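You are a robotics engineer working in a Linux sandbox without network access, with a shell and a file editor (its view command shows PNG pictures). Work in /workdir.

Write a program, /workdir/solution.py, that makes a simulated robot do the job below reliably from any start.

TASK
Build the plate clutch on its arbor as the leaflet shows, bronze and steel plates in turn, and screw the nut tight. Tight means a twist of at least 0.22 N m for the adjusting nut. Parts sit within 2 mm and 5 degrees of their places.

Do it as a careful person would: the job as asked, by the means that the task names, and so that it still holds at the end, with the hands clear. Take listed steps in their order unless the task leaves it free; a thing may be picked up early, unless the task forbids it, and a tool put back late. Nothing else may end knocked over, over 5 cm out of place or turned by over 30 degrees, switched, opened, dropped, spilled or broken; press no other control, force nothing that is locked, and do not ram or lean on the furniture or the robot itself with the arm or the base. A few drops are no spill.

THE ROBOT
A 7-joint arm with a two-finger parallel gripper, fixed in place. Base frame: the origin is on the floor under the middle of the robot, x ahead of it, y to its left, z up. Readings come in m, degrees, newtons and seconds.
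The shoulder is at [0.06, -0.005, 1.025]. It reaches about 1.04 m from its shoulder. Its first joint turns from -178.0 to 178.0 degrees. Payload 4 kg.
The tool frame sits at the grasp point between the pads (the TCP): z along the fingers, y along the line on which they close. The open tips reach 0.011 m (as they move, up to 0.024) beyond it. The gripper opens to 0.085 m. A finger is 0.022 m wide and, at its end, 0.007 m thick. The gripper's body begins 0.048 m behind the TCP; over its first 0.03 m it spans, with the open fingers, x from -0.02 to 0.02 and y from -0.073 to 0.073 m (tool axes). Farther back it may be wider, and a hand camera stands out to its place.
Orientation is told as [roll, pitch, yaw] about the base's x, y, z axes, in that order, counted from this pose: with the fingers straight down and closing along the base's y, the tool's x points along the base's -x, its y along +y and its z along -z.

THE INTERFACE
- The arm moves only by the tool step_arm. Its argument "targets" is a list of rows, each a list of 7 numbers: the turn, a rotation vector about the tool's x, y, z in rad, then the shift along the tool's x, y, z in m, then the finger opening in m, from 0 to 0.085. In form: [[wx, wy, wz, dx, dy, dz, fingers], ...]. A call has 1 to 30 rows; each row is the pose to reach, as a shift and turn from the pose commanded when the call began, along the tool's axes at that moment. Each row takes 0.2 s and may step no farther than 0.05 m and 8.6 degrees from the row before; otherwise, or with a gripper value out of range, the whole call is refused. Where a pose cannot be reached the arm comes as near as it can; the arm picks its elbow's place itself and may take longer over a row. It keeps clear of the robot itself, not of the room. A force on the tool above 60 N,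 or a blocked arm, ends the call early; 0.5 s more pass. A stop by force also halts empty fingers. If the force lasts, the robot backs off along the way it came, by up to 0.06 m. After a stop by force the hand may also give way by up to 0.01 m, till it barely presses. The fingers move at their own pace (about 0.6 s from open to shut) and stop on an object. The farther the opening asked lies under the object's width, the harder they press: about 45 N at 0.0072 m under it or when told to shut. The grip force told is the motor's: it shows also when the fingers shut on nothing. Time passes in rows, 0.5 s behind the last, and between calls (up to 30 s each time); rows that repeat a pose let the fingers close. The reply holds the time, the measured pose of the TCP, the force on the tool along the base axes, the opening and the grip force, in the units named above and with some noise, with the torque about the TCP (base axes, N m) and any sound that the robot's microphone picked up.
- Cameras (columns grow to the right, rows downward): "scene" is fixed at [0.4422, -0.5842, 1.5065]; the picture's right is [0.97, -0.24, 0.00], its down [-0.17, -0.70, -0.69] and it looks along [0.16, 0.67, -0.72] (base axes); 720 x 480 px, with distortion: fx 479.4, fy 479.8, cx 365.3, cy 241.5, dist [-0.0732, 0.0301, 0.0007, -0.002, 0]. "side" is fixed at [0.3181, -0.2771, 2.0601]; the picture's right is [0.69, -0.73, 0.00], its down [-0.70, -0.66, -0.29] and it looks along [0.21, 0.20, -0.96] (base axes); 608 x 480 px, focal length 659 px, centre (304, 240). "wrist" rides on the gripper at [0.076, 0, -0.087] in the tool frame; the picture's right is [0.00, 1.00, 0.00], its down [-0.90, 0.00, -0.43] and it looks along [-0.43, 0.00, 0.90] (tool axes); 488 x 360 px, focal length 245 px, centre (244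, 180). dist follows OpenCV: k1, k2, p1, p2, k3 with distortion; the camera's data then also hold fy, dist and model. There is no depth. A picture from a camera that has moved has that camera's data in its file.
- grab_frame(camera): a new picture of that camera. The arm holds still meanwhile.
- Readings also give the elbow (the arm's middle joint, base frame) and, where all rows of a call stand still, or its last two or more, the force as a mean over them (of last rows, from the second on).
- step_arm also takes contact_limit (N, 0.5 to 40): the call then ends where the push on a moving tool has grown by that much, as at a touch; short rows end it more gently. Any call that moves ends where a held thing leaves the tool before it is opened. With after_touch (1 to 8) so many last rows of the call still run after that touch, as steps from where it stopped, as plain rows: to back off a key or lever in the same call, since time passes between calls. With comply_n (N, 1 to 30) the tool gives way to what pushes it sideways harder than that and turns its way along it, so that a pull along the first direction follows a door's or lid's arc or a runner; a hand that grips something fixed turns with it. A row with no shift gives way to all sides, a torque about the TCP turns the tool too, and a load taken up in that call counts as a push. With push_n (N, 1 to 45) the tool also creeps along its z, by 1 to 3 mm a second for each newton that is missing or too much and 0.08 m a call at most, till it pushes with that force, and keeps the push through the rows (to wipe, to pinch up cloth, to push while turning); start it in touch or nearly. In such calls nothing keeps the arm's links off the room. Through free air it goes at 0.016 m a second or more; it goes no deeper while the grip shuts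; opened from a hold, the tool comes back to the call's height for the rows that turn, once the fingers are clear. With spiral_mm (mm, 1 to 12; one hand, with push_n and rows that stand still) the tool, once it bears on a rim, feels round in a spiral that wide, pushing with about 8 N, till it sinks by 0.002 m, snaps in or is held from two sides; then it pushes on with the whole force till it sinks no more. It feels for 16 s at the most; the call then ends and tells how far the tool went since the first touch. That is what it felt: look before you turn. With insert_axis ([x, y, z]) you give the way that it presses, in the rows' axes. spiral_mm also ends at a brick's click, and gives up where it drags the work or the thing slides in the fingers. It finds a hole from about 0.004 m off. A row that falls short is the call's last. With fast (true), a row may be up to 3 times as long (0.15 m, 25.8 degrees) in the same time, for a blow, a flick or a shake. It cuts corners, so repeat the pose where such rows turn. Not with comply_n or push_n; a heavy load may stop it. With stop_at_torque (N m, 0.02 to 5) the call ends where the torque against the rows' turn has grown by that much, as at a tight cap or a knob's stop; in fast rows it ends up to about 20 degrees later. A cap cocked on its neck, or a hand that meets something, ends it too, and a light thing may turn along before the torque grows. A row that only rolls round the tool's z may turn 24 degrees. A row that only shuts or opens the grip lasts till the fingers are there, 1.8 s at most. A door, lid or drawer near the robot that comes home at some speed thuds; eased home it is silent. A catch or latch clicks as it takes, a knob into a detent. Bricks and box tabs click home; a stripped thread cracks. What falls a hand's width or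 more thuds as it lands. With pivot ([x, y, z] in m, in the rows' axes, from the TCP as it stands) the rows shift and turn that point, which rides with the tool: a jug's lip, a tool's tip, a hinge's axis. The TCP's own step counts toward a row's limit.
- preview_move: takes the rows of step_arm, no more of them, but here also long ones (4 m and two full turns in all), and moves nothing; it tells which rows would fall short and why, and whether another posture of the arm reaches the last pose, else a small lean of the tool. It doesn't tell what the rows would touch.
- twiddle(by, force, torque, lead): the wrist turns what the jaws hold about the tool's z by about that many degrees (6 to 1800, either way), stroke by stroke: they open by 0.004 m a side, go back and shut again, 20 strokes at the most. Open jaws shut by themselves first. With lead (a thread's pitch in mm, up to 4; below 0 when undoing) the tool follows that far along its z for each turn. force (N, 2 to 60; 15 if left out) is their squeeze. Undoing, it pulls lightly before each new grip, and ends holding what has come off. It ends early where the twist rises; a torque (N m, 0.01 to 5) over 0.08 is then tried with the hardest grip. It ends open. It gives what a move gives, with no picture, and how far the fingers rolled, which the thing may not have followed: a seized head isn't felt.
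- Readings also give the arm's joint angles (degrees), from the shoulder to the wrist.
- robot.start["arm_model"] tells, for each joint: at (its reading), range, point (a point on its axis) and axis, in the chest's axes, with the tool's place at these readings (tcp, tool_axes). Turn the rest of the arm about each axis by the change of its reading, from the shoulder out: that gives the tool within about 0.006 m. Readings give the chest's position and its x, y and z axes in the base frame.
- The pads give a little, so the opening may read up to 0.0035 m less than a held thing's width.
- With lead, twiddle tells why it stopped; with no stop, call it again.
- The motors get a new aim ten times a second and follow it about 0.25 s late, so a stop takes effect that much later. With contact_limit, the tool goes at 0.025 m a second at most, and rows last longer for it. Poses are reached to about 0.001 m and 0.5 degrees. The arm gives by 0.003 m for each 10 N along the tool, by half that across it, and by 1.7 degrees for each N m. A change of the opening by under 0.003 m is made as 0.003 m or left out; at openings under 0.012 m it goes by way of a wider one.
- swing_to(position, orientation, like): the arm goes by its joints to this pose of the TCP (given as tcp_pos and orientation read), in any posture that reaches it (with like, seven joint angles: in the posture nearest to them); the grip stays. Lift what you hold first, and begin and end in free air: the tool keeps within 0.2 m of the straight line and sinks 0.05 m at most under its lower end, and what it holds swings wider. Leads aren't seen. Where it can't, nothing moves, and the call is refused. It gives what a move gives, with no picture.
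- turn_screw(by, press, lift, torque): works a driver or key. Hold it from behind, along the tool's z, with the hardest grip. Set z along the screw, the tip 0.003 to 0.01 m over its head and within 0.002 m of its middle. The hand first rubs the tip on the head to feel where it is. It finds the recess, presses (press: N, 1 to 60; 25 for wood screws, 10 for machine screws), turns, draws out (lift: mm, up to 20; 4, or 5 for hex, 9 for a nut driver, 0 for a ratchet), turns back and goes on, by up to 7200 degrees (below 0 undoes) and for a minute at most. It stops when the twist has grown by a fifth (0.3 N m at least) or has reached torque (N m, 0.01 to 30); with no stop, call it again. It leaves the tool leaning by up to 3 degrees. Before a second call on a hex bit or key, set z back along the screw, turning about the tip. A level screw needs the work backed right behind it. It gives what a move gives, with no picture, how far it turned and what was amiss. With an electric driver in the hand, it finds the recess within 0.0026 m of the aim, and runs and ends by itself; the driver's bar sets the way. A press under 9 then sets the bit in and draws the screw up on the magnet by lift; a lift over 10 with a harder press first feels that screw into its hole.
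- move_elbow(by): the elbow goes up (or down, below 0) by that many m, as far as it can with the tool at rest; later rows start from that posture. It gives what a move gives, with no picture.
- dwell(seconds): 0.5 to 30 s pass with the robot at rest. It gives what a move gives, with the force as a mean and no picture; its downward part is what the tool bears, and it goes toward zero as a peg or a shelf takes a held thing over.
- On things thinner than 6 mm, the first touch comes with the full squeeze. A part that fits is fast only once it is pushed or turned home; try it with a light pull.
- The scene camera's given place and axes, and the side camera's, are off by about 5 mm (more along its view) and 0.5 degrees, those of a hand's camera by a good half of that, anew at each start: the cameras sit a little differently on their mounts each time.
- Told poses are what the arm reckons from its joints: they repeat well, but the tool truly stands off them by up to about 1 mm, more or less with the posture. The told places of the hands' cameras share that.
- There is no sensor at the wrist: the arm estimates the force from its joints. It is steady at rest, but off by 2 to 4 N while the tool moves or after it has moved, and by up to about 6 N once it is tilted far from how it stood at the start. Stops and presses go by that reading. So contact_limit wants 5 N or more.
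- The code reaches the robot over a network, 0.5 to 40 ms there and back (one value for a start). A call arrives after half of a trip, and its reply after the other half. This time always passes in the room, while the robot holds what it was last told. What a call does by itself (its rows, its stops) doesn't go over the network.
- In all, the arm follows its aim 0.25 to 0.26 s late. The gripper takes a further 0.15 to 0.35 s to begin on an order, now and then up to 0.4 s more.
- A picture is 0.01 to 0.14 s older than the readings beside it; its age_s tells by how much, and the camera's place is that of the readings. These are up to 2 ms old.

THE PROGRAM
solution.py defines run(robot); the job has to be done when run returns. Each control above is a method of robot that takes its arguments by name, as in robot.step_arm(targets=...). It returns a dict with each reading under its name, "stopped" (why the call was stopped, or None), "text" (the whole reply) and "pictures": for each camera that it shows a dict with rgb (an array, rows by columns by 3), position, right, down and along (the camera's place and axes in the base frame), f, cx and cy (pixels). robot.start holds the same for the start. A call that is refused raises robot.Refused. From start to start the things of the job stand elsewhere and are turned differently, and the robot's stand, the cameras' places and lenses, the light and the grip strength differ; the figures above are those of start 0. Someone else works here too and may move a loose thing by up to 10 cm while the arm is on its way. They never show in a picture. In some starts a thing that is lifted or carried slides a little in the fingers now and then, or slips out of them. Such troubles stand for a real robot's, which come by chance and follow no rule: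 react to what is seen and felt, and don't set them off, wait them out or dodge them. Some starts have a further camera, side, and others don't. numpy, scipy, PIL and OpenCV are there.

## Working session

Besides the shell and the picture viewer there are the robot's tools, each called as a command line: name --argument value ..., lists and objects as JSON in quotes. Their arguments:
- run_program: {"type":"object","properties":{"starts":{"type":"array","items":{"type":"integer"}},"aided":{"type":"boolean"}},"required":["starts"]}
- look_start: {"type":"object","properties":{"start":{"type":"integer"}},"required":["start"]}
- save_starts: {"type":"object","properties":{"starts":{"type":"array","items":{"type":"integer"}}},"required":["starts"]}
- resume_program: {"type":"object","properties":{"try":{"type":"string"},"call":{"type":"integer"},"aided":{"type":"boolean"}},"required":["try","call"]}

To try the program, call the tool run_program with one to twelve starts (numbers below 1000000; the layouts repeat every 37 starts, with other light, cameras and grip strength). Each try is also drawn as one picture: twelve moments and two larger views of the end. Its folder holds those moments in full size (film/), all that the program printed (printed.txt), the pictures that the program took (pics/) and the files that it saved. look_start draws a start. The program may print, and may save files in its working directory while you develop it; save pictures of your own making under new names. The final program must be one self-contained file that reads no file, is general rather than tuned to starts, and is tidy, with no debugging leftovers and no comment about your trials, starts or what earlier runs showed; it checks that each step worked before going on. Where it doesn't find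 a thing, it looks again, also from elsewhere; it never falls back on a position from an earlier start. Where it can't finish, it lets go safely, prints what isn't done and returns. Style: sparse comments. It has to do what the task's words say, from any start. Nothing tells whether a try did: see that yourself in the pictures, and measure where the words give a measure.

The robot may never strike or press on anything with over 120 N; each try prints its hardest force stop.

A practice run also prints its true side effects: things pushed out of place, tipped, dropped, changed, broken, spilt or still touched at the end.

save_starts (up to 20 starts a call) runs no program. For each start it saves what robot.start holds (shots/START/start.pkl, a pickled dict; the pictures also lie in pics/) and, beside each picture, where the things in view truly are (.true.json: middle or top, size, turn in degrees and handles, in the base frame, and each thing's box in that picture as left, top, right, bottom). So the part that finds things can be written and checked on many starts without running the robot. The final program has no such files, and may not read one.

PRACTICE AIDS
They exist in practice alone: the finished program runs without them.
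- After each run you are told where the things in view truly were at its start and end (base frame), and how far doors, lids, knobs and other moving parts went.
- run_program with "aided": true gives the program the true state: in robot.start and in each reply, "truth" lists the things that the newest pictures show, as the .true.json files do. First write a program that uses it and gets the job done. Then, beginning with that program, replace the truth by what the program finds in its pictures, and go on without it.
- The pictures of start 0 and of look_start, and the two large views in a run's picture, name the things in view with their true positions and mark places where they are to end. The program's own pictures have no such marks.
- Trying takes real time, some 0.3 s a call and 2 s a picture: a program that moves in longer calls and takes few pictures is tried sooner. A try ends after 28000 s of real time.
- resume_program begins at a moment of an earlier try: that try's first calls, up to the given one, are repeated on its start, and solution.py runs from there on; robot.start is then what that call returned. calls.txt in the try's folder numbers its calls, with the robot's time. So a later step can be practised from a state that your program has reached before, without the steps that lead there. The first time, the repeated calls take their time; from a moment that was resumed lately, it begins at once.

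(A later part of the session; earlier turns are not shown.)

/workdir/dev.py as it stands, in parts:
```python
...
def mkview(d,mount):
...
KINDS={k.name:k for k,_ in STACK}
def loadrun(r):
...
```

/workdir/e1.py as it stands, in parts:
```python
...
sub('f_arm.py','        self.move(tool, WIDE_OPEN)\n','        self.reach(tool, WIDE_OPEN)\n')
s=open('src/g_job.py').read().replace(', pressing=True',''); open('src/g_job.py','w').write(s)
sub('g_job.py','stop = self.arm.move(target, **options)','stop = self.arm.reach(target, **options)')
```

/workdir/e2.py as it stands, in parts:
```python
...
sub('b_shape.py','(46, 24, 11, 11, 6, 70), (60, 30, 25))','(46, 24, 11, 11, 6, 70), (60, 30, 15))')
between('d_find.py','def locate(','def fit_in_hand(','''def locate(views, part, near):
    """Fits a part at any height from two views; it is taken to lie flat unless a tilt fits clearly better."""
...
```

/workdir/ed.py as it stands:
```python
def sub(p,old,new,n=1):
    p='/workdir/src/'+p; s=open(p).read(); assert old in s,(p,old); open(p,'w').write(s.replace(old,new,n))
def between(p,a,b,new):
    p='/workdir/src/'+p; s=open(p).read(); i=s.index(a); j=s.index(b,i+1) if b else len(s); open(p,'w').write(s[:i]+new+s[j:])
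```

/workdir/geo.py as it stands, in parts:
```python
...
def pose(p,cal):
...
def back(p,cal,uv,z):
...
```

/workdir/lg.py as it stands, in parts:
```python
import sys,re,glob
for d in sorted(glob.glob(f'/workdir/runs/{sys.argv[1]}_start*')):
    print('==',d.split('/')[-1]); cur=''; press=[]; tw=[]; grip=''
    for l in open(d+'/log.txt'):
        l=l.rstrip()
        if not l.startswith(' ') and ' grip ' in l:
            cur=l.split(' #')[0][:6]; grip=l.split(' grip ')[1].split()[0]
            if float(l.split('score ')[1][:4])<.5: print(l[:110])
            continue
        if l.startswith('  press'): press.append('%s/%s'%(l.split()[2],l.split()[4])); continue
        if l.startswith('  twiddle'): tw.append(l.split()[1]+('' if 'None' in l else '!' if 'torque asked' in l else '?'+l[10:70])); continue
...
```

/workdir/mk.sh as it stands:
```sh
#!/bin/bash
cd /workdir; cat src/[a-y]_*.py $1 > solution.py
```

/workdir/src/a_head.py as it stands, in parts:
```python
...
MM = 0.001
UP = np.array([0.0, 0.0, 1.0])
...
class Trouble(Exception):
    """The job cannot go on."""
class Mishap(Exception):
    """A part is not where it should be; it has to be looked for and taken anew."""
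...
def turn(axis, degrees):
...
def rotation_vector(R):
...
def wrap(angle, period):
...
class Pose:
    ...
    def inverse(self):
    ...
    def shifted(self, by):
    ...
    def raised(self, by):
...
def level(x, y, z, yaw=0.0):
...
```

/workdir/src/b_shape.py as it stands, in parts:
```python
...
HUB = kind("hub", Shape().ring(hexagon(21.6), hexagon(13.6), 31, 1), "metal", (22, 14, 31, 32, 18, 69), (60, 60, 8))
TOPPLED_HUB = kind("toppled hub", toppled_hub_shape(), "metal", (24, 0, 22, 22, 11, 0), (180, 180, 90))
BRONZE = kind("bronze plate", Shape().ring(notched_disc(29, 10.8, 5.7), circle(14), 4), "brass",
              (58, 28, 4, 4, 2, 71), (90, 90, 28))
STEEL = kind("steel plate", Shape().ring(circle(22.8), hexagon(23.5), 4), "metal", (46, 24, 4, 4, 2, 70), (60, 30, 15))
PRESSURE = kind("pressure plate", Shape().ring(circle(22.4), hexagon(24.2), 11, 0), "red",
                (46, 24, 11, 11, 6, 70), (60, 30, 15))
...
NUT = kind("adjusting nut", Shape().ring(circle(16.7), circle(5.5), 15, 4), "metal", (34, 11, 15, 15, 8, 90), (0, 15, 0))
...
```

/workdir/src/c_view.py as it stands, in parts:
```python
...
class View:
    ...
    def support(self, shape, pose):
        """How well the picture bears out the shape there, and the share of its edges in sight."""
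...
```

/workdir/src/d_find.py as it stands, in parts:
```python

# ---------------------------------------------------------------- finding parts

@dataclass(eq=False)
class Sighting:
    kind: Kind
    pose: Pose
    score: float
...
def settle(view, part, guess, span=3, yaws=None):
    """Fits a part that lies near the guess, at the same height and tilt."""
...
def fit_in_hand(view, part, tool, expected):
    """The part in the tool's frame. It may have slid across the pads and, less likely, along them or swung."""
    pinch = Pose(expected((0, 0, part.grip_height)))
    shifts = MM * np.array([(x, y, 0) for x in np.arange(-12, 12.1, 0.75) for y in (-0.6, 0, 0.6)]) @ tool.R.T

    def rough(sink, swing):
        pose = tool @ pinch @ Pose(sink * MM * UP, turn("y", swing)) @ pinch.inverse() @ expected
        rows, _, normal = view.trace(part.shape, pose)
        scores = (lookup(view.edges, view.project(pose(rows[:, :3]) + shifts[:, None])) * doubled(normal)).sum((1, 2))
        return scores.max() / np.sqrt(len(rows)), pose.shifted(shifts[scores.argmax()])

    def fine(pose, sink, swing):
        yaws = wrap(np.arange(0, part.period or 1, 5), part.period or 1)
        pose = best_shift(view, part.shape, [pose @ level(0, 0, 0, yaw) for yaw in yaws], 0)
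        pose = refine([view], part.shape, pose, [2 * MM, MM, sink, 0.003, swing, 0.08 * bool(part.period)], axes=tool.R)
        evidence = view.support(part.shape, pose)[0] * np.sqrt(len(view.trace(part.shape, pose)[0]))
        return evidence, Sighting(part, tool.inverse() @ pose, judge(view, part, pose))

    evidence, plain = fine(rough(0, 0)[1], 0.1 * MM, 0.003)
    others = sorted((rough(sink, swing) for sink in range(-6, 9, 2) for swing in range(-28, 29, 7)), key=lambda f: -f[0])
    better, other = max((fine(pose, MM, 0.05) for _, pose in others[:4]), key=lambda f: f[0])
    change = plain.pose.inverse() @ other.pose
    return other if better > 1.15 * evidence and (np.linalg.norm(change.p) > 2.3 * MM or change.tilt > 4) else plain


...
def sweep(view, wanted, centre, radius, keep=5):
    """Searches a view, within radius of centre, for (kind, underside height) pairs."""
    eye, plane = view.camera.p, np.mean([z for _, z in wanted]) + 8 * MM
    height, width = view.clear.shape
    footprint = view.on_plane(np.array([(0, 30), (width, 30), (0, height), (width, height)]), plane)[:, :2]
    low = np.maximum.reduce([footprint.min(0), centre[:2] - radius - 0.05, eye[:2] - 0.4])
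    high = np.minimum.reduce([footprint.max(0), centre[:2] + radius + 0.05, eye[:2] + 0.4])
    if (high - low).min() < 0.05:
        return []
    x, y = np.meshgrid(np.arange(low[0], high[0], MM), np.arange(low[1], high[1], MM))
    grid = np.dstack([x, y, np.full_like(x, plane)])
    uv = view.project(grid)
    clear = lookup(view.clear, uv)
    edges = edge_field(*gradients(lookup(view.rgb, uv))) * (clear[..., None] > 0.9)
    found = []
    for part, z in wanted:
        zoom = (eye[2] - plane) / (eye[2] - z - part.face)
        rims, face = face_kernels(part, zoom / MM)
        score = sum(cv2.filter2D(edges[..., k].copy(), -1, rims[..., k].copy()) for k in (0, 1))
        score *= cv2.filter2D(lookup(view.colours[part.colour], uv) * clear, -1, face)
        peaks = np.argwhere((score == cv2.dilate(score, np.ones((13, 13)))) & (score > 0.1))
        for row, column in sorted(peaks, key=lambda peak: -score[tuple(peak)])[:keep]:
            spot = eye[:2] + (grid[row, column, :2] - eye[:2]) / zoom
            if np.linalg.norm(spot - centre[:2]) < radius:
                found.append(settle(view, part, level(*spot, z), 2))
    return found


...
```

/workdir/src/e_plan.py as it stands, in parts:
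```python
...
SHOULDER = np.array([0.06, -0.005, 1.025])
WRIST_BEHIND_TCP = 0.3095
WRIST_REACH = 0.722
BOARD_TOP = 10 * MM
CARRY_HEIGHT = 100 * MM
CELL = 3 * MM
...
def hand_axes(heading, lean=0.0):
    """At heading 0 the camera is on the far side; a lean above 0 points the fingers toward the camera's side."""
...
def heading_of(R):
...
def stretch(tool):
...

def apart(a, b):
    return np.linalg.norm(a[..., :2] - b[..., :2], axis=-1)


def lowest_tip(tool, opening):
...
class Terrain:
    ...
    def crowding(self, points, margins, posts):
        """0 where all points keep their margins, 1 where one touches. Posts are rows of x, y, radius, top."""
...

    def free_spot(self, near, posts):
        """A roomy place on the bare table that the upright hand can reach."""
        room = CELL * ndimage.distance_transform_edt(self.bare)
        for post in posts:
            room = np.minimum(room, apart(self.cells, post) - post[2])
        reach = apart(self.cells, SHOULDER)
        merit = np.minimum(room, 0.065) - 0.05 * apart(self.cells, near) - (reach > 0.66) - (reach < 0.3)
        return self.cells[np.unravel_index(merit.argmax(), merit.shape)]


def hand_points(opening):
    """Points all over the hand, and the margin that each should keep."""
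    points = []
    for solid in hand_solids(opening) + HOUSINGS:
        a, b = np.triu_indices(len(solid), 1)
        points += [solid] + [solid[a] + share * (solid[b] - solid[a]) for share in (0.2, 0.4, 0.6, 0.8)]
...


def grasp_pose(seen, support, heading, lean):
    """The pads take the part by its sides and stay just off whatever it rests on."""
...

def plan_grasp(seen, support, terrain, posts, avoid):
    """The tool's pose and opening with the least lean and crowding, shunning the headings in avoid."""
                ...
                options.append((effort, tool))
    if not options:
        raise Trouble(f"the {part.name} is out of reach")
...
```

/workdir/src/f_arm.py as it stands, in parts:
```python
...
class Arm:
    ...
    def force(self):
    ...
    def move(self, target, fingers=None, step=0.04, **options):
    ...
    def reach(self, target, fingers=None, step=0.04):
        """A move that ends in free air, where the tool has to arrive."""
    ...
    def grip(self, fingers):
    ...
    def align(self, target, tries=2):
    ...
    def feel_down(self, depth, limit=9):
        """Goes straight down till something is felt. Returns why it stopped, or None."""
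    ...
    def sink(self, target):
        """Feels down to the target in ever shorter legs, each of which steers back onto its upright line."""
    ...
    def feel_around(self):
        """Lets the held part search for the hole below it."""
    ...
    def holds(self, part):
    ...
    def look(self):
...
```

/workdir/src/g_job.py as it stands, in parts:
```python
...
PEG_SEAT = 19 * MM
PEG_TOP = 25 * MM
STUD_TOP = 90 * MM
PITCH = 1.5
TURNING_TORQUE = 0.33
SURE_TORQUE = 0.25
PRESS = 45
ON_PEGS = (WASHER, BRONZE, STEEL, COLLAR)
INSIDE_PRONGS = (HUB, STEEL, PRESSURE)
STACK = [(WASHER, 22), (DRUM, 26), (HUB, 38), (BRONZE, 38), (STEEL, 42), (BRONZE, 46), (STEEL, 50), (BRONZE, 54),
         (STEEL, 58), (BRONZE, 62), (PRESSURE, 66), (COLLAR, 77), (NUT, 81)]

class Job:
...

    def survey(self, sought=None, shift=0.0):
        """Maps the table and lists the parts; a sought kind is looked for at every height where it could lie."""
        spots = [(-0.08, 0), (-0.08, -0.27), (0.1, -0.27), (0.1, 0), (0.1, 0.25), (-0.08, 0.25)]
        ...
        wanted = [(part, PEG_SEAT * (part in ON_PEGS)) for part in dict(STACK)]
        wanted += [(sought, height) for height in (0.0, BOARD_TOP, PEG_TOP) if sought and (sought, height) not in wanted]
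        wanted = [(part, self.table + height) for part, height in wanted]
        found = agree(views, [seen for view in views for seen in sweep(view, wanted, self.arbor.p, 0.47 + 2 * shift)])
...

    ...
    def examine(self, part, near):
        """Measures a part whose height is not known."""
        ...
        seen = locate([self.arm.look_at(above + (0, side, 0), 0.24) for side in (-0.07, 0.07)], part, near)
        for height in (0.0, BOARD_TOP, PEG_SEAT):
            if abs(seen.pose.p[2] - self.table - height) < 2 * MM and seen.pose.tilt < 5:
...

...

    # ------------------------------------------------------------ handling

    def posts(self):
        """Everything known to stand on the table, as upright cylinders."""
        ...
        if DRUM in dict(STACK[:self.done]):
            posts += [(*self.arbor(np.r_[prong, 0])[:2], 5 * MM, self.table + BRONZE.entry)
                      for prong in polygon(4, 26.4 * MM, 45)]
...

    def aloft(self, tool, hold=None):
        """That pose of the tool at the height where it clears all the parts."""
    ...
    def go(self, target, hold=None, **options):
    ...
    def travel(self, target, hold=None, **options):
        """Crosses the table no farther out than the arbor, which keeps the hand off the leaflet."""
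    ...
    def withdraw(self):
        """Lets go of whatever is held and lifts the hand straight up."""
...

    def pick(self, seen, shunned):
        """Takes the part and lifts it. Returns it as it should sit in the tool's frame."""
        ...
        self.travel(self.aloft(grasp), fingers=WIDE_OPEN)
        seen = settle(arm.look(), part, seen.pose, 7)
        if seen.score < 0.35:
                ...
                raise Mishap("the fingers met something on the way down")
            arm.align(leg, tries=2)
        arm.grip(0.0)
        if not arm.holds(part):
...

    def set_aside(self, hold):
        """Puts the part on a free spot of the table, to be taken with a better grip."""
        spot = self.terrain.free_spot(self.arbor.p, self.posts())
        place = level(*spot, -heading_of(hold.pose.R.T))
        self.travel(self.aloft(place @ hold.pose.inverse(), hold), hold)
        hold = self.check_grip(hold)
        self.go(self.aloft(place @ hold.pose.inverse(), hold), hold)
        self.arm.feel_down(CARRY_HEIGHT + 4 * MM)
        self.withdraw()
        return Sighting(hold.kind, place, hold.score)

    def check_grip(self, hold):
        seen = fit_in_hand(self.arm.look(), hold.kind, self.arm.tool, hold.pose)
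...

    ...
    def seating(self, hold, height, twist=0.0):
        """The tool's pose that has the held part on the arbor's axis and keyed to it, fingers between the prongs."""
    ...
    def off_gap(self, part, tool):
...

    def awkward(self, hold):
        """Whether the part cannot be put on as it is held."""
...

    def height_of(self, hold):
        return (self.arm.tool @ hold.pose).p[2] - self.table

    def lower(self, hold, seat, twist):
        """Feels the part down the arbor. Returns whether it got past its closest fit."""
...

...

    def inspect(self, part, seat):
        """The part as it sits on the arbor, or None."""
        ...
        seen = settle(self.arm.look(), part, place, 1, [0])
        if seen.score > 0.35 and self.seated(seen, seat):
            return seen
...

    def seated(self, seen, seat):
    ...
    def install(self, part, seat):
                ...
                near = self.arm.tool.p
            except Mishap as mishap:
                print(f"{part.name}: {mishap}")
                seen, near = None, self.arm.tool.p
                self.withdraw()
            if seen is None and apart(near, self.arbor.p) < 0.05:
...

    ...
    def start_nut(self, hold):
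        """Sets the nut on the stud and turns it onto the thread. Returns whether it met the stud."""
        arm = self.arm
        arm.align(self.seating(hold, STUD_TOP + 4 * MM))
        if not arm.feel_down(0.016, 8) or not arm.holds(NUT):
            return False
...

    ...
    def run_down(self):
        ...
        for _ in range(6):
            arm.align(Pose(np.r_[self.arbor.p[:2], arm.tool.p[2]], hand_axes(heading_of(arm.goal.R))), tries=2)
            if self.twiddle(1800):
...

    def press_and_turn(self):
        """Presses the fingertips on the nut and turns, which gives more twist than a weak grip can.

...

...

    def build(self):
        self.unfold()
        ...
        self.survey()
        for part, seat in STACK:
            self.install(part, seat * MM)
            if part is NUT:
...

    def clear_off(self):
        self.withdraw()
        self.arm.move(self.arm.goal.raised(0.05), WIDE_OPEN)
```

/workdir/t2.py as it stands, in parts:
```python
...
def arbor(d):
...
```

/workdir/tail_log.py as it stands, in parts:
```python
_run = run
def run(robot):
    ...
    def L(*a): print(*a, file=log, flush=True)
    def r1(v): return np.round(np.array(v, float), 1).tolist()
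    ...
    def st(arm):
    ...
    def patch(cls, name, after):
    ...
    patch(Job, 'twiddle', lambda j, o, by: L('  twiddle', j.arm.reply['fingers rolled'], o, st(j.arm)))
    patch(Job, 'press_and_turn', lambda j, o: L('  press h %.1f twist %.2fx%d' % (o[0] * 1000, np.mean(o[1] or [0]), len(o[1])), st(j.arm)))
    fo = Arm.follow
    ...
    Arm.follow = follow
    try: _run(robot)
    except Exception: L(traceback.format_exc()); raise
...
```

View /workdir/v/a.png

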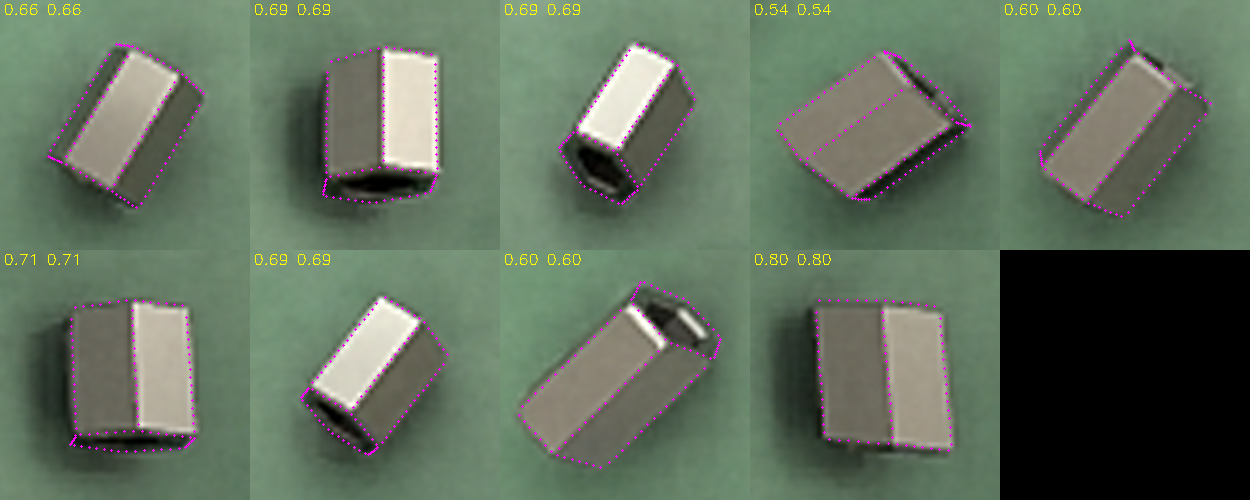

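```bash
cd /workdir && cat > e3.py <<'E'
exec(open('ed.py').read())
sub('d_find.py','found.append(settle(view, part, level(*spot, z), 2))','found.append(settle(view, part, level(*spot, z), 2 if part.bore else 11))')
sub('d_find.py','''    return other if better > 1.15 * evidence and (np.linalg.norm(change.p) > 2.3 * MM or change.tilt > 4) else plain
''','''    seen = other if better > 1.15 * evidence and (np.linalg.norm(change.p) > 2.3 * MM or change.tilt > 4) else plain
    return Sighting(part, seen.pose.shifted(CLOSE_UP_OFFSET), seen.score)
''')
sub('d_find.py','''# ---------------------------------------------------------------- finding parts

''','''# ---------------------------------------------------------------- finding parts

CLOSE_UP_OFFSET = np.array([0.3 * MM, 0.0, 0.0])  # edges seen at a slant between the fingers appear too near


''')
sub('e_plan.py','WRIST_REACH = 0.722\n','WRIST_NEAREST, WRIST_REACH = 0.32, 0.722\nRIGHTING_LEANS = (48, -27)  # of the hand that takes a toppled hub, and that sets it on its end\n')
sub('e_plan.py','''def apart(a, b):''','''def in_reach(tool, lift):
    return WRIST_NEAREST < stretch(tool) and stretch(tool.raised(lift)) < WRIST_REACH


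def apart(a, b):''')
between('e_plan.py','    def free_spot(','def hand_points(','''    def free_spots(self, near, posts):
        """Roomy places on the bare table, each with its merit."""
        room = CELL * ndimage.distance_transform_edt(self.bare)
        for post in posts:
            room = np.minimum(room, apart(self.cells, post) - post[2])
        merit = np.minimum(room, 0.065) - 0.05 * apart(self.cells, near) - (apart(self.cells, SHOULDER) > 0.68)
        cells, merit = self.cells[::8, ::8].reshape(-1, 3), merit[::8, ::8].ravel()
        return [(cells[k], merit[k]) for k in np.argsort(-merit)[:60]]


''')
between('e_plan.py','def plan_grasp(','    if not options:','''def best_lean(part):
    return RIGHTING_LEANS[0] if part is TOPPLED_HUB else 0


def plan_grasp(seen, support, terrain, posts, avoid):
    """The tool's pose and opening with the least lean and crowding, shunning the headings in avoid."""
    part = seen.kind
    options = []
    for heading in wrap(seen.pose.yaw + np.arange(0, 360, part.grip_step), 360):
        for lean in range(0, 58, 3):
            tool = grasp_pose(seen, support, heading, lean)
            if abs(heading) < 125 and in_reach(tool, terrain.corner[2] + CARRY_HEIGHT - support):
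                effort = abs(lean - best_lean(part)) / 8 + abs(heading) / 150 + 2 * (lean > part.most_lean)
                effort += 0.4 * (abs(wrap(heading - seen.pose.yaw, part.period or 1)) > 1)
                effort += 4 * abs(tool.R[:, 1] @ seen.pose.R[:, 2]) / np.sin(np.radians(20))
                effort += 3 * sum(abs(wrap(heading - bad, 180)) < 20 for bad in avoid)
                options.append((effort, tool))
''')
open('src/e_plan.py','a').write('''

def plan_rest(hold, terrain, posts, near):
    """A place on the table where the held part can be set down as it is held and taken again at the best lean."""
    part = hold.kind
    points, margins = hand_points(part.width + 12 * MM)
    options = []
    for spot, merit in terrain.free_spots(near, posts):
        for heading in (0, 45, -45, 90, -90):
            place = level(*spot, heading - heading_of(hold.pose.R.T))
            cost = abs(heading) / 300 - 60 * merit
            for tool in (place @ hold.pose.inverse(),
                         grasp_pose(Sighting(part, place, 1.0), spot[2], heading, best_lean(part))):
                cost += 9 * (not in_reach(tool, CARRY_HEIGHT)) + 3 * terrain.crowding(tool(points), margins, posts)
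            options.append((cost, place))
    return min(options, key=lambda option: option[0])[1]


def righted(hold):
    """The toppled hub in the fingers, described as the standing hub that it becomes when the hand leans back."""
    R = hand_axes(0, RIGHTING_LEANS[1]).T @ turn("z", 30)
    return Sighting(HUB, Pose(hold.pose((0, 0, TOPPLED_HUB.grip_height)) - R[:, 2] * HUB.height / 2, R), hold.score)
''')

G='g_job.py'
sub(G,'''        wanted += [(sought, height) for height in (0.0, BOARD_TOP, PEG_TOP) if sought and (sought, height) not in wanted]
''','''        wanted += [(part, height) for part in sought for height in (0.0, BOARD_TOP, PEG_TOP)
                   if (part, height) not in wanted]
''')
sub(G,'''    def survey(self, sought=None, shift=0.0):
        """Maps the table and lists the parts; a sought kind is looked for at every height where it could lie."""''','''    def survey(self, sought=(), shift=0.0):
        """Maps the table and lists the parts; sought kinds are looked for at every height where they could lie."""''')
between(G,'''        for height in (0.0, BOARD_TOP, PEG_SEAT):''','    # ------------------------------------------------------------ handling','''        height = max(0.0, seen.pose.p[2] - self.table)
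        rest = min((0.0, BOARD_TOP, PEG_SEAT), key=lambda rest: abs(rest - height))
        if abs(rest - height) < 3 * MM and seen.pose.tilt < 5:
            seen.pose = level(*seen.pose.p[:2], self.table + rest, seen.pose.yaw)
        return seen if seen.score > 0.3 else None

    def search(self, part, near):
        sought = (HUB, TOPPLED_HUB) if part is HUB else (part,)
        for shift in (0.0, 0.06, 0.12):
            self.survey(sought, shift)
            stock = [seen for seen in self.parts if seen.kind in sought]
            for rough in sorted(stock, key=lambda seen: apart(seen.pose.p, near) - seen.score):
                seen = self.examine(rough.kind, rough.pose.p)
                if seen:
                    return seen
        raise Trouble(f"the {part.name} was not found")

''')
sub(G,'''    def pick(self, seen, shunned):''','''    def let_go(self):
        """Withdraws, after setting down straight below whatever is still in the fingers."""
        arm = self.arm
        if arm.fingers == 0:
            arm.grip(0.0)
            if arm.reply["opening"] > 3 * MM:
                arm.feel_down(max(0.0, lowest_tip(arm.tool, arm.reply["opening"]) - self.table))
        self.withdraw()

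    def pick(self, seen, shunned):''')
sub(G,'seen = settle(arm.look(), part, seen.pose, 7)','seen = settle(arm.look(), part, seen.pose, 12)')
sub(G,'            arm.align(leg, tries=2)\n','            arm.align(leg)\n')
between(G,'    def set_aside(','    def check_grip(','''    def set_aside(self, hold):
        """Puts the part on a free spot of the table, to be taken with a better grip."""
        place = plan_rest(hold, self.terrain, self.posts(), self.arbor.p)
        self.travel(self.aloft(place @ hold.pose.inverse(), hold), hold)
        self.arm.feel_down(CARRY_HEIGHT + 6 * MM)
        self.withdraw()
        return Sighting(hold.kind, place, hold.score)

''')
between(G,'    def awkward(','    def height_of(','''    def awkward(self, hold, seat):
        """Whether the part cannot be put on as it is held."""
        part, tool = hold.kind, self.seating(hold, CARRY_HEIGHT)
        if tool.tilt > part.most_lean + 2 or stretch(tool) > WRIST_REACH + 0.012:
            return True
        hand = hold.pose.inverse()
        heights = np.array([[part.grip_height], [max(part.grip_height, PRONG_TOP - seat)]])
        finger_line = hand.p + hand.R[:, 2] * (heights - hand.p[2]) / hand.R[2, 2]
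        off_centre = abs(finger_line @ hand.R[:, 0] - heights[:, 0] * hand.R[2, 0]).max()
        return off_centre + 0.45 * MM * self.off_gap(part, tool) > MOST_OFF_CENTRE.get(part, np.inf)

''')
between(G,'    def lower(','    def inspect(','''    def approach(self, hold, height, twist=0.0):
        """Brings the part down the arbor's axis to that height. Returns why it stopped, or None."""
        self.go(self.seating(hold, CARRY_HEIGHT, twist), hold)
        return self.arm.sink(self.seating(hold, height, twist))

    def lower(self, hold, seat, twist):
        """Feels the part down the arbor. Returns whether it got past its closest fit."""
        arm, part = self.arm, hold.kind
        stuck = self.approach(hold, part.entry + 2 * MM, twist)
        overhang = max(0.0, (arm.tool @ hold.pose).p[2] - lowest_tip(arm.tool, part.width))
        engaged = max(seat + 2 * MM, part.entry - 6 * MM)
        for search in (False, True)[bool(stuck):]:
            if not arm.holds(part):
                raise Mishap("it slipped out of the fingers")
            if search and self.height_of(hold) > engaged:
                arm.feel_around()
            if self.height_of(hold) > seat + overhang + MM:
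                arm.feel_down(self.height_of(hold) - seat - overhang / 2 + 2 * MM)
        return self.height_of(hold) < max(engaged, seat + overhang + MM)

    def put_on(self, hold, seat):
        """Puts the held part on the arbor. Returns None then, or else the part as it was set aside."""
        if hold.kind is TOPPLED_HUB:
            return self.set_aside(righted(hold) if hold.pose.tilt > RIGHTING_LEANS[0] - 7 else hold)
        for twist in (0, 0, 2.5, -2.5):
            if self.awkward(hold, seat):
                break
            self.travel(self.seating(hold, CARRY_HEIGHT), hold)
            hold = self.check_grip(hold)
            if self.awkward(hold, seat):
                break
            if self.start_nut(hold) if hold.kind is NUT else self.lower(hold, seat, twist):
                self.withdraw()
                return None
            self.go(self.aloft(self.arm.goal, hold), hold, step=0.01)
        return self.set_aside(hold)

''')
sub(G,'INSIDE_PRONGS = (HUB, STEEL, PRESSURE)\n','INSIDE_PRONGS = (HUB, STEEL, PRESSURE)\nMOST_OFF_CENTRE = {HUB: 3 * MM, STEEL: 4.5 * MM, PRESSURE: 5.5 * MM, NUT: 1.5 * MM}\n')
sub(G,'STUD_TOP = 90 * MM\n','PRONG_TOP = 71 * MM\nSTUD_TOP = 90 * MM\n')
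sub(G,'self.table + BRONZE.entry)','self.table + PRONG_TOP)')
sub(G,'''            except Mishap as mishap:
                print(f"{part.name}: {mishap}")
                seen, near = None, self.arm.tool.p
                self.withdraw()''','''            except (Mishap, self.robot.Refused) as mishap:
                print(f"{part.name}: {mishap}")
                seen, near = None, self.arm.tool.p
                self.let_go()''')
sub(G,'''        arm.align(self.seating(hold, STUD_TOP + 4 * MM))
        if not arm.feel_down(0.016, 8) or not arm.holds(NUT):''','''        if not (self.approach(hold, STUD_TOP + 2 * MM) or arm.feel_down(0.014, 8)) or not arm.holds(NUT):''')
sub(G,'hand_axes(heading_of(arm.goal.R))), tries=2)','hand_axes(heading_of(arm.goal.R))))')
between(G,'    def press_and_turn(','    def build(','''    def idle_twist(self):
        """What the wrist reads while it turns in free air."""
        arm, twists = self.arm, []
        arm.reach(Pose(self.arbor.raised(0.135).p, hand_axes(70)), PRESS_OPENING)
        for _ in range(12):
            arm.move(arm.goal @ level(0, 0, 0, STROKE_STEP))
            twists.append(arm.reply["moment"][2])
        return np.mean(twists)

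    def press_by(self, shift, angle=0.0):
        """Shifts the aim of the pressing hand, but not so far from the hand that the arm counts as blocked."""
        arm = self.arm
        lead = arm.goal.p + shift - arm.tool.p
        lead *= min(1.0, 0.031 / np.linalg.norm(lead))
        return arm.move(Pose(arm.tool.p + lead, arm.goal.R @ turn("z", angle)), step=4 * MM)

    def press_and_turn(self):
        """Presses the fingertips on the nut and turns, which gives more twist than a weak grip can.

        Returns the height of the nut and the twists that it bore.
        """
        arm = self.arm
        above = Pose(self.arbor.raised(0.135).p, hand_axes(20))
        arm.reach(above, PRESS_OPENING)
        rest = arm.force
        if not (arm.sink(above.raised(-0.012)) or arm.feel_down(0.01, 8)):
            return np.inf, []
        height = lowest_tip(arm.tool, PRESS_OPENING) - NUT.height - self.table
        for _ in range(5):
            excess = arm.force - rest - PRESS * UP
            if abs(excess).max() < 3 or self.press_by(0.5 * MM * excess):
                break
        twists = []
        while len(twists) < 8 and arm.force[2] - rest[2] > PRESS / 2 and apart(arm.tool.p, above.p) < 3 * MM:
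            shift = np.r_[(above.p - arm.tool.p)[:2], 0.4 * MM * (arm.force[2] - rest[2] - PRESS)]
            if self.press_by(shift, STROKE_STEP):
                break
            twists.append(arm.reply["moment"][2])
        for _ in range(3):
            if not arm.move(Pose(np.r_[arm.tool.p[:2], above.p[2]], arm.tool.R), step=8 * MM):
                break
        return height, twists[1:]

    def tighten(self, seat):
        arm, twists = self.arm, []
        idle = self.idle_twist()
        for _ in range(10):
            height, stroke = self.press_and_turn()
            twists += stroke
            twist = np.mean(twists[-12:]) - idle if len(twists) >= 12 else None
            if height > seat + 1.5 * MM or twist is not None and twist < SURE_TORQUE / 2:
                arm.grip(NUT.width + 16 * MM)
                arm.move(Pose(np.r_[self.arbor.p[:2], self.grip_height + min(height, STUD_TOP)], hand_axes(0)), step=0.01)
                self.run_down()
                self.withdraw()
                twists = []
            elif twist is not None and twist > SURE_TORQUE:
                return
        raise Trouble("the nut could not be shown to be tight")

''')
sub(G,'PRESS = 45\n','PRESS = 45\nPRESS_OPENING = 0.02\nSTROKE_STEP = 4\n')
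sub(G,'''    def clear_off(self):
        self.withdraw()''','''    def clear_off(self):
        self.let_go()''')
E
python3 e3.py; python3 t16.py | cut -c1-250 | awk 'NR%2==0'
cat > t17.py <<'E'
exec(open('dev.py').read())
import src_dummy if False else None
E
cat > t17.py <<'E'
exec(open('dev.py').read())
res={}
for r in sorted(glob.glob('runs/02[01]_start*')):
    d=loadrun(r[5:]); A=Pose(*d['arbor'])
    for i,p in enumerate(d['pics']):
        if 'inspect' not in p: continue
        v=mkview(p,d['mount']); name,seat=p['inspect']; part=KINDS[name]
        if apart(v.tool.p,A.p)>.01: v=mkview(d['pics'][i-2],d['mount'])
        s=settle(v,part,A.raised(seat),1,[0]); res.setdefault((name,seat),[]).append((s.score,v.support(part.shape,s.pose)[0]))
        nxt=[k for k,(q,h) in enumerate(STACK) if q is part and abs(h*MM-seat)<1e-4][0]+1
        if nxt<13:
            q,h=STACK[nxt]; s=settle(v,q,A.raised(h*MM),1,[0]); e=A.raised(h*MM).inverse()@s.pose
            res.setdefault(('no '+q.name,h),[]).append((s.score*(np.linalg.norm(e.p[:2])<.002),v.support(q.shape,s.pose)[0]))
for k,v in res.items(): v=np.array(v); print(k,'score',np.sort(v[:,0])[[0,1,-1]],'support',np.sort(v[:,1])[[0,1,-1]])
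E
python3 t17.py
```

```text
[('adj', np.float64(0.85), [615.0, -60.0], 0), ('top', np.float64(0.69), [519.0, 29.0], 154), ('dru', np.float64(0.62), [626.0, 59.0], 1)]
[('adj', np.float64(0.84), [615.0, -60.0], 0), ('top', np.float64(0.7), [518.0, 30.0], 155), ('dru', np.float64(0.6), [625.0, 59.0], 1)]
[('adj', np.float64(0.82), [615.0, -59.0], 0), ('top', np.float64(0.73), [518.0, 30.0], 155), ('dru', np.float64(0.6), [625.0, 60.0], 1)]
('washer', 0.022) score [0.71 0.72 0.75] support [0.71 0.72 0.75]
('no drum', 26) score [0.02 0.02 0.06] support [0.13 0.13 0.19]
('drum', 0.026000000000000002) score [0.55 0.56 0.72] support [0.55 0.56 0.72]
('no hub', 38) score [0.06 0.06 0.11] support [0.17 0.17 0.21]
('hub', 0.038) score [0.45 0.47 0.58] support [0.45 0.47 0.58]
('no bronze plate', 38) score [0. 0. 0.] support [0.22 0.22 0.28]
('bronze plate', 0.038) score [0.34 0.43 0.58] support [0.54 0.56 0.64]
('no steel plate', 42) score [0.06 0.06 0.09] support [0.17 0.18 0.27]
('steel plate', 0.042) score [0.52 0.52 0.57] support [0.52 0.52 0.57]
('no bronze plate', 46) score [0.02 0.02 0.07] support [0.16 0.16 0.2 ]
('bronze plate', 0.046) score [0.37 0.55 0.68] support [0.56 0.56 0.68]
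('no steel plate', 50) score [0.   0.   0.06] support [0.15 0.15 0.23]
('steel plate', 0.05) score [0.55 0.56 0.61] support [0.55 0.56 0.61]
('no bronze plate', 54) score [0.04 0.04 0.07] support [0.16 0.19 0.22]
('bronze plate', 0.054) score [0.63 0.64 0.72] support [0.63 0.64 0.72]
('no steel plate', 58) score [0.02 0.02 0.04] support [0.18 0.19 0.26]
('steel plate', 0.058) score [0.7  0.72 0.77] support [0.7  0.72 0.77]
('no bronze plate', 62) score [0.   0.08 0.12] support [0.19 0.24 0.3 ]
('bronze plate', 0.062) score [0.77 0.78 0.84] support [0.77 0.78 0.84]
('no pressure plate', 66) score [0. 0. 0.] support [0.19 0.2  0.24]
('pressure plate', 0.066) score [0.61 0.64 0.71] support [0.61 0.64 0.71]
('no thrust collar', 77) score [0.04 0.04 0.07] support [0.13 0.13 0.17]
('thrust collar', 0.077) score [0.52 0.53 0.67] support [0.52 0.53 0.67]
('no adjusting nut', 81) score [0.03 0.04 0.09] support [0.05 0.08 0.13]
('adjusting nut', 0.081) score [0.74 0.74 0.8 ] support [0.74 0.74 0.8 ]
```

```bash
cd /workdir && python3 - <<'E'
exec(open('ed.py').read())
sub('g_job.py','if seen.score > 0.35 and self.seated(seen, seat):','if seen.score > 0.25 and self.seated(seen, seat):')
sub('g_job.py','''        for part, seat in STACK:
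''','''        for part, seat in STACK[self.done:]:
''')
s=open('tail_log.py').read()
i=s.index("    patch(Job, 'press_and_turn'"); j=s.index("    try: _run(robot)")
s=s[:i]+'''    def nutyaw(j):
        r = j.robot.grab_frame(camera='scene') if T[0] else {}
        return [t['yaw'] for t in r.get('truth') or [] if t['name'] == 'adjusting nut']
    patch(Job, 'press_and_turn', lambda j, o: L('  press h %.1f twist %.2fx%d' % (o[0] * 1000, np.mean(o[1] or [0]), len(o[1])), 'yaw', nutyaw(j), st(j.arm)))
    patch(Job, 'idle_twist', lambda j, o: L('  idle %.2f' % o, nutyaw(j)))
    patch(Arm, 'press_by', lambda a, o, *k: L('      by', o and o[:40], r1((a.goal.p - a.tool.p) * 1000), a.reply['moment'][2], st(a)))
    patch(Arm, 'sink', lambda a, o, t: L('    sink', bool(o), r1((a.tool.p - t.p) * 1000), r1(np.degrees(rotation_vector(a.tool.R @ t.R.T)))))
    ins0 = Job.install
    def install(self, part, seat):
        L('INSTALL', part.name); return ins0(self, part, seat)
    Job.install = install
    fo = Arm.follow
    STD = ('clock', 'tcp_pos', 'orientation', 'ft_force', 'mean force', 'moment', 'opening', 'gripper_force', 'joint', 'elbow', 'chest', 'stopped', 'truth')
    def follow(self, poses, **k):
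        o = fo(self, poses, **k)
        if o: L('    stop:', o[:70], st(self))
        for line in self.reply['text'].splitlines():
            if line.strip() and not line.startswith(STD): L('    text:', line[:150])
        return o
    Arm.follow = follow
'''+s[j:]
open('tail_log.py','w').write(s)
s=open('lg.py').read()
s=s.replace("""        if not l.startswith(' ') and ' grip ' in l:
            cur=l.split(' #')[0][:6]; grip""","""        if l.startswith('INSTALL'): cur=l[8:14]; continue
        if l.startswith('      by'): continue
        if l.startswith('  idle'): press.append(l.strip()); continue
        if l.startswith('    sink'):
            v=[float(x) for x in re.findall(r'-?\\d+\\.\\d+',l)]; sinks.append(v)
            if 'False' in l and max(map(abs,v[:2]))<.75 or cur=='adjust': continue
        if not l.startswith(' ') and ' grip ' in l:
            grip""").replace("import sys,re,glob","import sys,re,glob\nimport numpy as np\nsinks=[]")
s=s.replace("press.append('%s/%s'%(l.split()[2],l.split()[4]))","press.append('%s/%s/%s'%(l.split()[2],l.split()[4],l.split()[6]))")
s+="\nS=np.array(sinks); print('sink sd',S[abs(S[:,2])<1.5].std(0).round(2),'mean',S[abs(S[:,2])<1.5].mean(0).round(2))\n"
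open('lg.py','w').write(s)
E
cat tail_log.py > tail_r.py; cat >> tail_r.py <<'E'

_init = Job.__init__
def init(self, robot):
    _init(self, robot); self.done = 2
Job.__init__ = init
STACK_ALL = STACK
_inst = Job.install
def inst(self, part, seat):
    if part is not HUB: raise Trouble('test ends')
    return _inst(self, part, seat)
Job.install = inst
E
./mk.sh tail_r.py; tail -3 runs/021_start7/calls.txt; grep -n grab runs/021_start7/calls.txt | sed -n 20,23p
```

```text
142 180.6 s step_arm
143 180.6 s grab_frame
144 187.0 s step_arm
105:105 128.6 s grab_frame
109:109 134.2 s grab_frame
111:111 136.2 s grab_frame
113:113 137.7 s grab_frame
```

resume_program --try "021_start7" --call 144 --aided true

```text
start 7: the program crashed; ended at 187 s after 0 calls; force stops 0; side effects: none; picture: runs/023_start7/film.png
truly, at the start (base frame, m): clutch washer middle [0.488, 0.33, 0.761], turned -90.0 degrees; clutch drum middle [0.529, 0.143, 0.762], turned -14.0 degrees; clutch hub middle [0.725, -0.155, 0.756], turned 1.0 degrees; bronze clutch plate middle [0.58, 0.35, 0.761], turned -90.0 degrees; steel clutch plate middle [0.58, -0.14, 0.761], turned -73.0 degrees; bronze clutch plate middle [0.58, 0.258, 0.761], turned -68.0 degrees; steel clutch plate middle [0.58, -0.225, 0.761], turned -39.0 degrees; bronze clutch plate middle [0.672, 0.35, 0.761], turned -46.0 degrees; steel clutch plate middle [0.67, -0.14, 0.761], turned -5.0 degrees; bronze clutch plate middle [0.672, 0.258, 0.761], turned -24.0 degrees; pressure plate middle [0.503, -0.057, 0.745], turned 63.0 degrees; thrust collar middle [0.67, -0.225, 0.761], turned -90.0 degrees; adjusting nut middle [0.615, -0.059, 0.747], turned 129.0 degrees
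truly, at the end (base frame, m): clutch washer middle [0.625, 0.06, 0.764], turned -90.0 degrees; clutch drum middle [0.625, 0.06, 0.788], turned 1.0 degrees; clutch hub middle [0.518, 0.03, 0.751], turned 65.0 degrees; bronze clutch plate middle [0.58, 0.35, 0.761], turned -90.0 degrees; steel clutch plate middle [0.58, -0.14, 0.761], turned -73.0 degrees; bronze clutch plate middle [0.58, 0.258, 0.761], turned -68.0 degrees; steel clutch plate middle [0.58, -0.225, 0.761], turned -39.0 degrees; bronze clutch plate middle [0.672, 0.35, 0.761], turned -46.0 degrees; steel clutch plate middle [0.67, -0.14, 0.761], turned -5.0 degrees; bronze clutch plate middle [0.672, 0.258, 0.761], turned -24.0 degrees; pressure plate middle [0.503, -0.057, 0.745], turned 63.0 degrees; thrust collar middle [0.67, -0.225, 0.761], turned -90.0 degrees; adjusting nut middle [0.615, -0.059, 0.747], turned 129.0 degrees
Traceback (most recent call last):
  File "solution.py", line 1308, in run
    patch(Arm, 'press_by', lambda a, o, *k: L('      by', o and o[:40], r1((a.goal.p - a.tool.p) * 1000), a.reply['moment'][2], st(a)))
    ~~~~~^^^^^^^^^^^^^^^^^^^^^^^^^^^^^^^^^^^^^^^^^^^^^^^^^^^^^^^^^^^^^^^^^^^^^^^^^^^^^^^^^^^^^^^^^^^^^^^^^^^^^^^^^^^^^^^^^^^^^^^^^^^^^^
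  File "solution.py", line 1280, in patch
    f = getattr(cls, name)
AttributeError: type object 'Arm' has no attribute 'press_by'
```

```bash
cd /workdir && sed -i "s/patch(Arm, 'press_by', lambda a, o, \*k: L('      by', o and o\[:40\], r1((a.goal.p - a.tool.p) \* 1000), a.reply\['moment'\]\[2\], st(a)))/patch(Job, 'press_by', lambda j, o, *k: L('      by', o and o[:40], r1((j.arm.goal.p - j.arm.tool.p) * 1000), j.arm.reply['moment'][2], st(j.arm)))/" tail_log.py tail_r.py && ./mk.sh tail_r.py && grep -c "patch(Job, 'press_by'" solution.py
```

```text
1
```

resume_program --try "021_start7" --call 144 --aided true

```text
start 7: the program ran to its end; ended at 342 s after 109 calls; force stops 0; side effects: none; picture: runs/024_start7/film.png
truly, at the start (base frame, m): clutch washer middle [0.488, 0.33, 0.761], turned -90.0 degrees; clutch drum middle [0.529, 0.143, 0.762], turned -14.0 degrees; clutch hub middle [0.725, -0.155, 0.756], turned 1.0 degrees; bronze clutch plate middle [0.58, 0.35, 0.761], turned -90.0 degrees; steel clutch plate middle [0.58, -0.14, 0.761], turned -73.0 degrees; bronze clutch plate middle [0.58, 0.258, 0.761], turned -68.0 degrees; steel clutch plate middle [0.58, -0.225, 0.761], turned -39.0 degrees; bronze clutch plate middle [0.672, 0.35, 0.761], turned -46.0 degrees; steel clutch plate middle [0.67, -0.14, 0.761], turned -5.0 degrees; bronze clutch plate middle [0.672, 0.258, 0.761], turned -24.0 degrees; pressure plate middle [0.503, -0.057, 0.745], turned 63.0 degrees; thrust collar middle [0.67, -0.225, 0.761], turned -90.0 degrees; adjusting nut middle [0.615, -0.059, 0.747], turned 129.0 degrees
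truly, at the end (base frame, m): clutch drum middle [0.625, 0.06, 0.788], turned 1.0 degrees; clutch hub middle [0.625, 0.06, 0.794], turned 30.0 degrees; bronze clutch plate middle [0.58, 0.35, 0.761], turned -90.0 degrees; steel clutch plate middle [0.58, -0.14, 0.761], turned -73.0 degrees; bronze clutch plate middle [0.58, 0.258, 0.761], turned -68.0 degrees; steel clutch plate middle [0.58, -0.225, 0.761], turned -39.0 degrees; bronze clutch plate middle [0.672, 0.35, 0.761], turned -46.0 degrees; steel clutch plate middle [0.67, -0.14, 0.761], turned -5.0 degrees; bronze clutch plate middle [0.672, 0.258, 0.761], turned -24.0 degrees; pressure plate middle [0.503, -0.057, 0.745], turned 63.0 degrees; thrust collar middle [0.67, -0.225, 0.761], turned -90.0 degrees; adjusting nut middle [0.615, -0.059, 0.747], turned 129.0 degrees; clutch leaflet middle [0.902, 0.014, 0.873], turned -106.0 degrees
Stopped: test ends. Not done: bronze plate, steel plate, bronze plate, steel plate, bronze plate, steel plate, bronze plate, pressure plate, thrust collar, adjusting nut.
```

```bash
cd /workdir && cut -c1-200 runs/024_start7/log.txt
```

```text
    stop: stopped in row 9: the force on the tool changed by as much as was aske t212 p[624.7, 57.1, 854.1] h-0 l0 F[-2.9, -0.4, 0.3] o0.0
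survey 12 0.7395 [625.4, 59.1, 739.5] 0.5 [('ste', 0.92), ('ste', 0.89), ('ste', 0.89), ('thr', 0.84), ('adj', 0.83), ('pre', 0.82), ('bro', 0.82), ('bro', 0.82), ('bro', 0.79), ('bro', 0.77)]
INSTALL hub
survey 18 0.7395 [625.4, 59.1, 739.5] 0.5 [('ste', 0.92), ('ste', 0.89), ('ste', 0.88), ('thr', 0.86), ('bro', 0.84), ('bro', 0.83), ('pre', 0.82), ('adj', 0.82), ('bro', 0.8), ('bro', 0.79), ('top', 
  EXAMINE #19 (np.float64(0.66), [517.9, 29.8, 739.5], '')
toppled hub #20 score 0.63 grip 21.7 t274 p[513.9, 31.5, 869.3] h-25 l30 F[-3.2, -0.1, -0.9] o25.3
    stop: stopped in row 27: the force on the tool changed by as much as was ask t283 p[703.1, 162.1, 769.3] h0 l31 F[-3.5, 1.5, 2.1] o25.3
  ASIDE [709.4, 161.1, 739.5]
toppled hub #21 score 0.56 grip 22.0 t301 p[699.5, 161.4, 869.8] h-0 l48 F[-2.3, 1.9, 1.5] o25.3
    stop: stopped in row 27: the force on the tool changed by as much as was ask t311 p[557.2, 160.7, 770.3] h0 l27 F[-1.6, 0.1, -1.6] o25.3
  ASIDE [541.4, 161.1, 739.5]
hub #22 score 0.57 grip 21.7 t328 p[546.0, 159.8, 878.8] h-29 l0 F[-1.4, -0.5, -1.1] o22.0
  grip #23 score 0.67  moved [0.4, 0.8, 0.0] [0.0, -0.0, 0.1] err [0.6, -0.7, -0.7] yaw 0.4 tilt 0.2/180
    sink False [0.7, 0.4, -0.3] [0.0, 0.0, 0.2]
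  lower True h 38.1 seat 38 t337 p[626.0, 59.7, 816.1] h0 l0 F[-3.5, -1.6, 2.6] o22.0
  inspect #24 (0.58, [0.4, -0.2, 0.0], 1.8, 'err [0.8, -1.1, -0.5] yaw 1.8 tilt 0.0/180')
INSTALL bronze plate
```

```bash
cd /workdir && ./mk.sh tail_log.py
```

```text
(no output)
```

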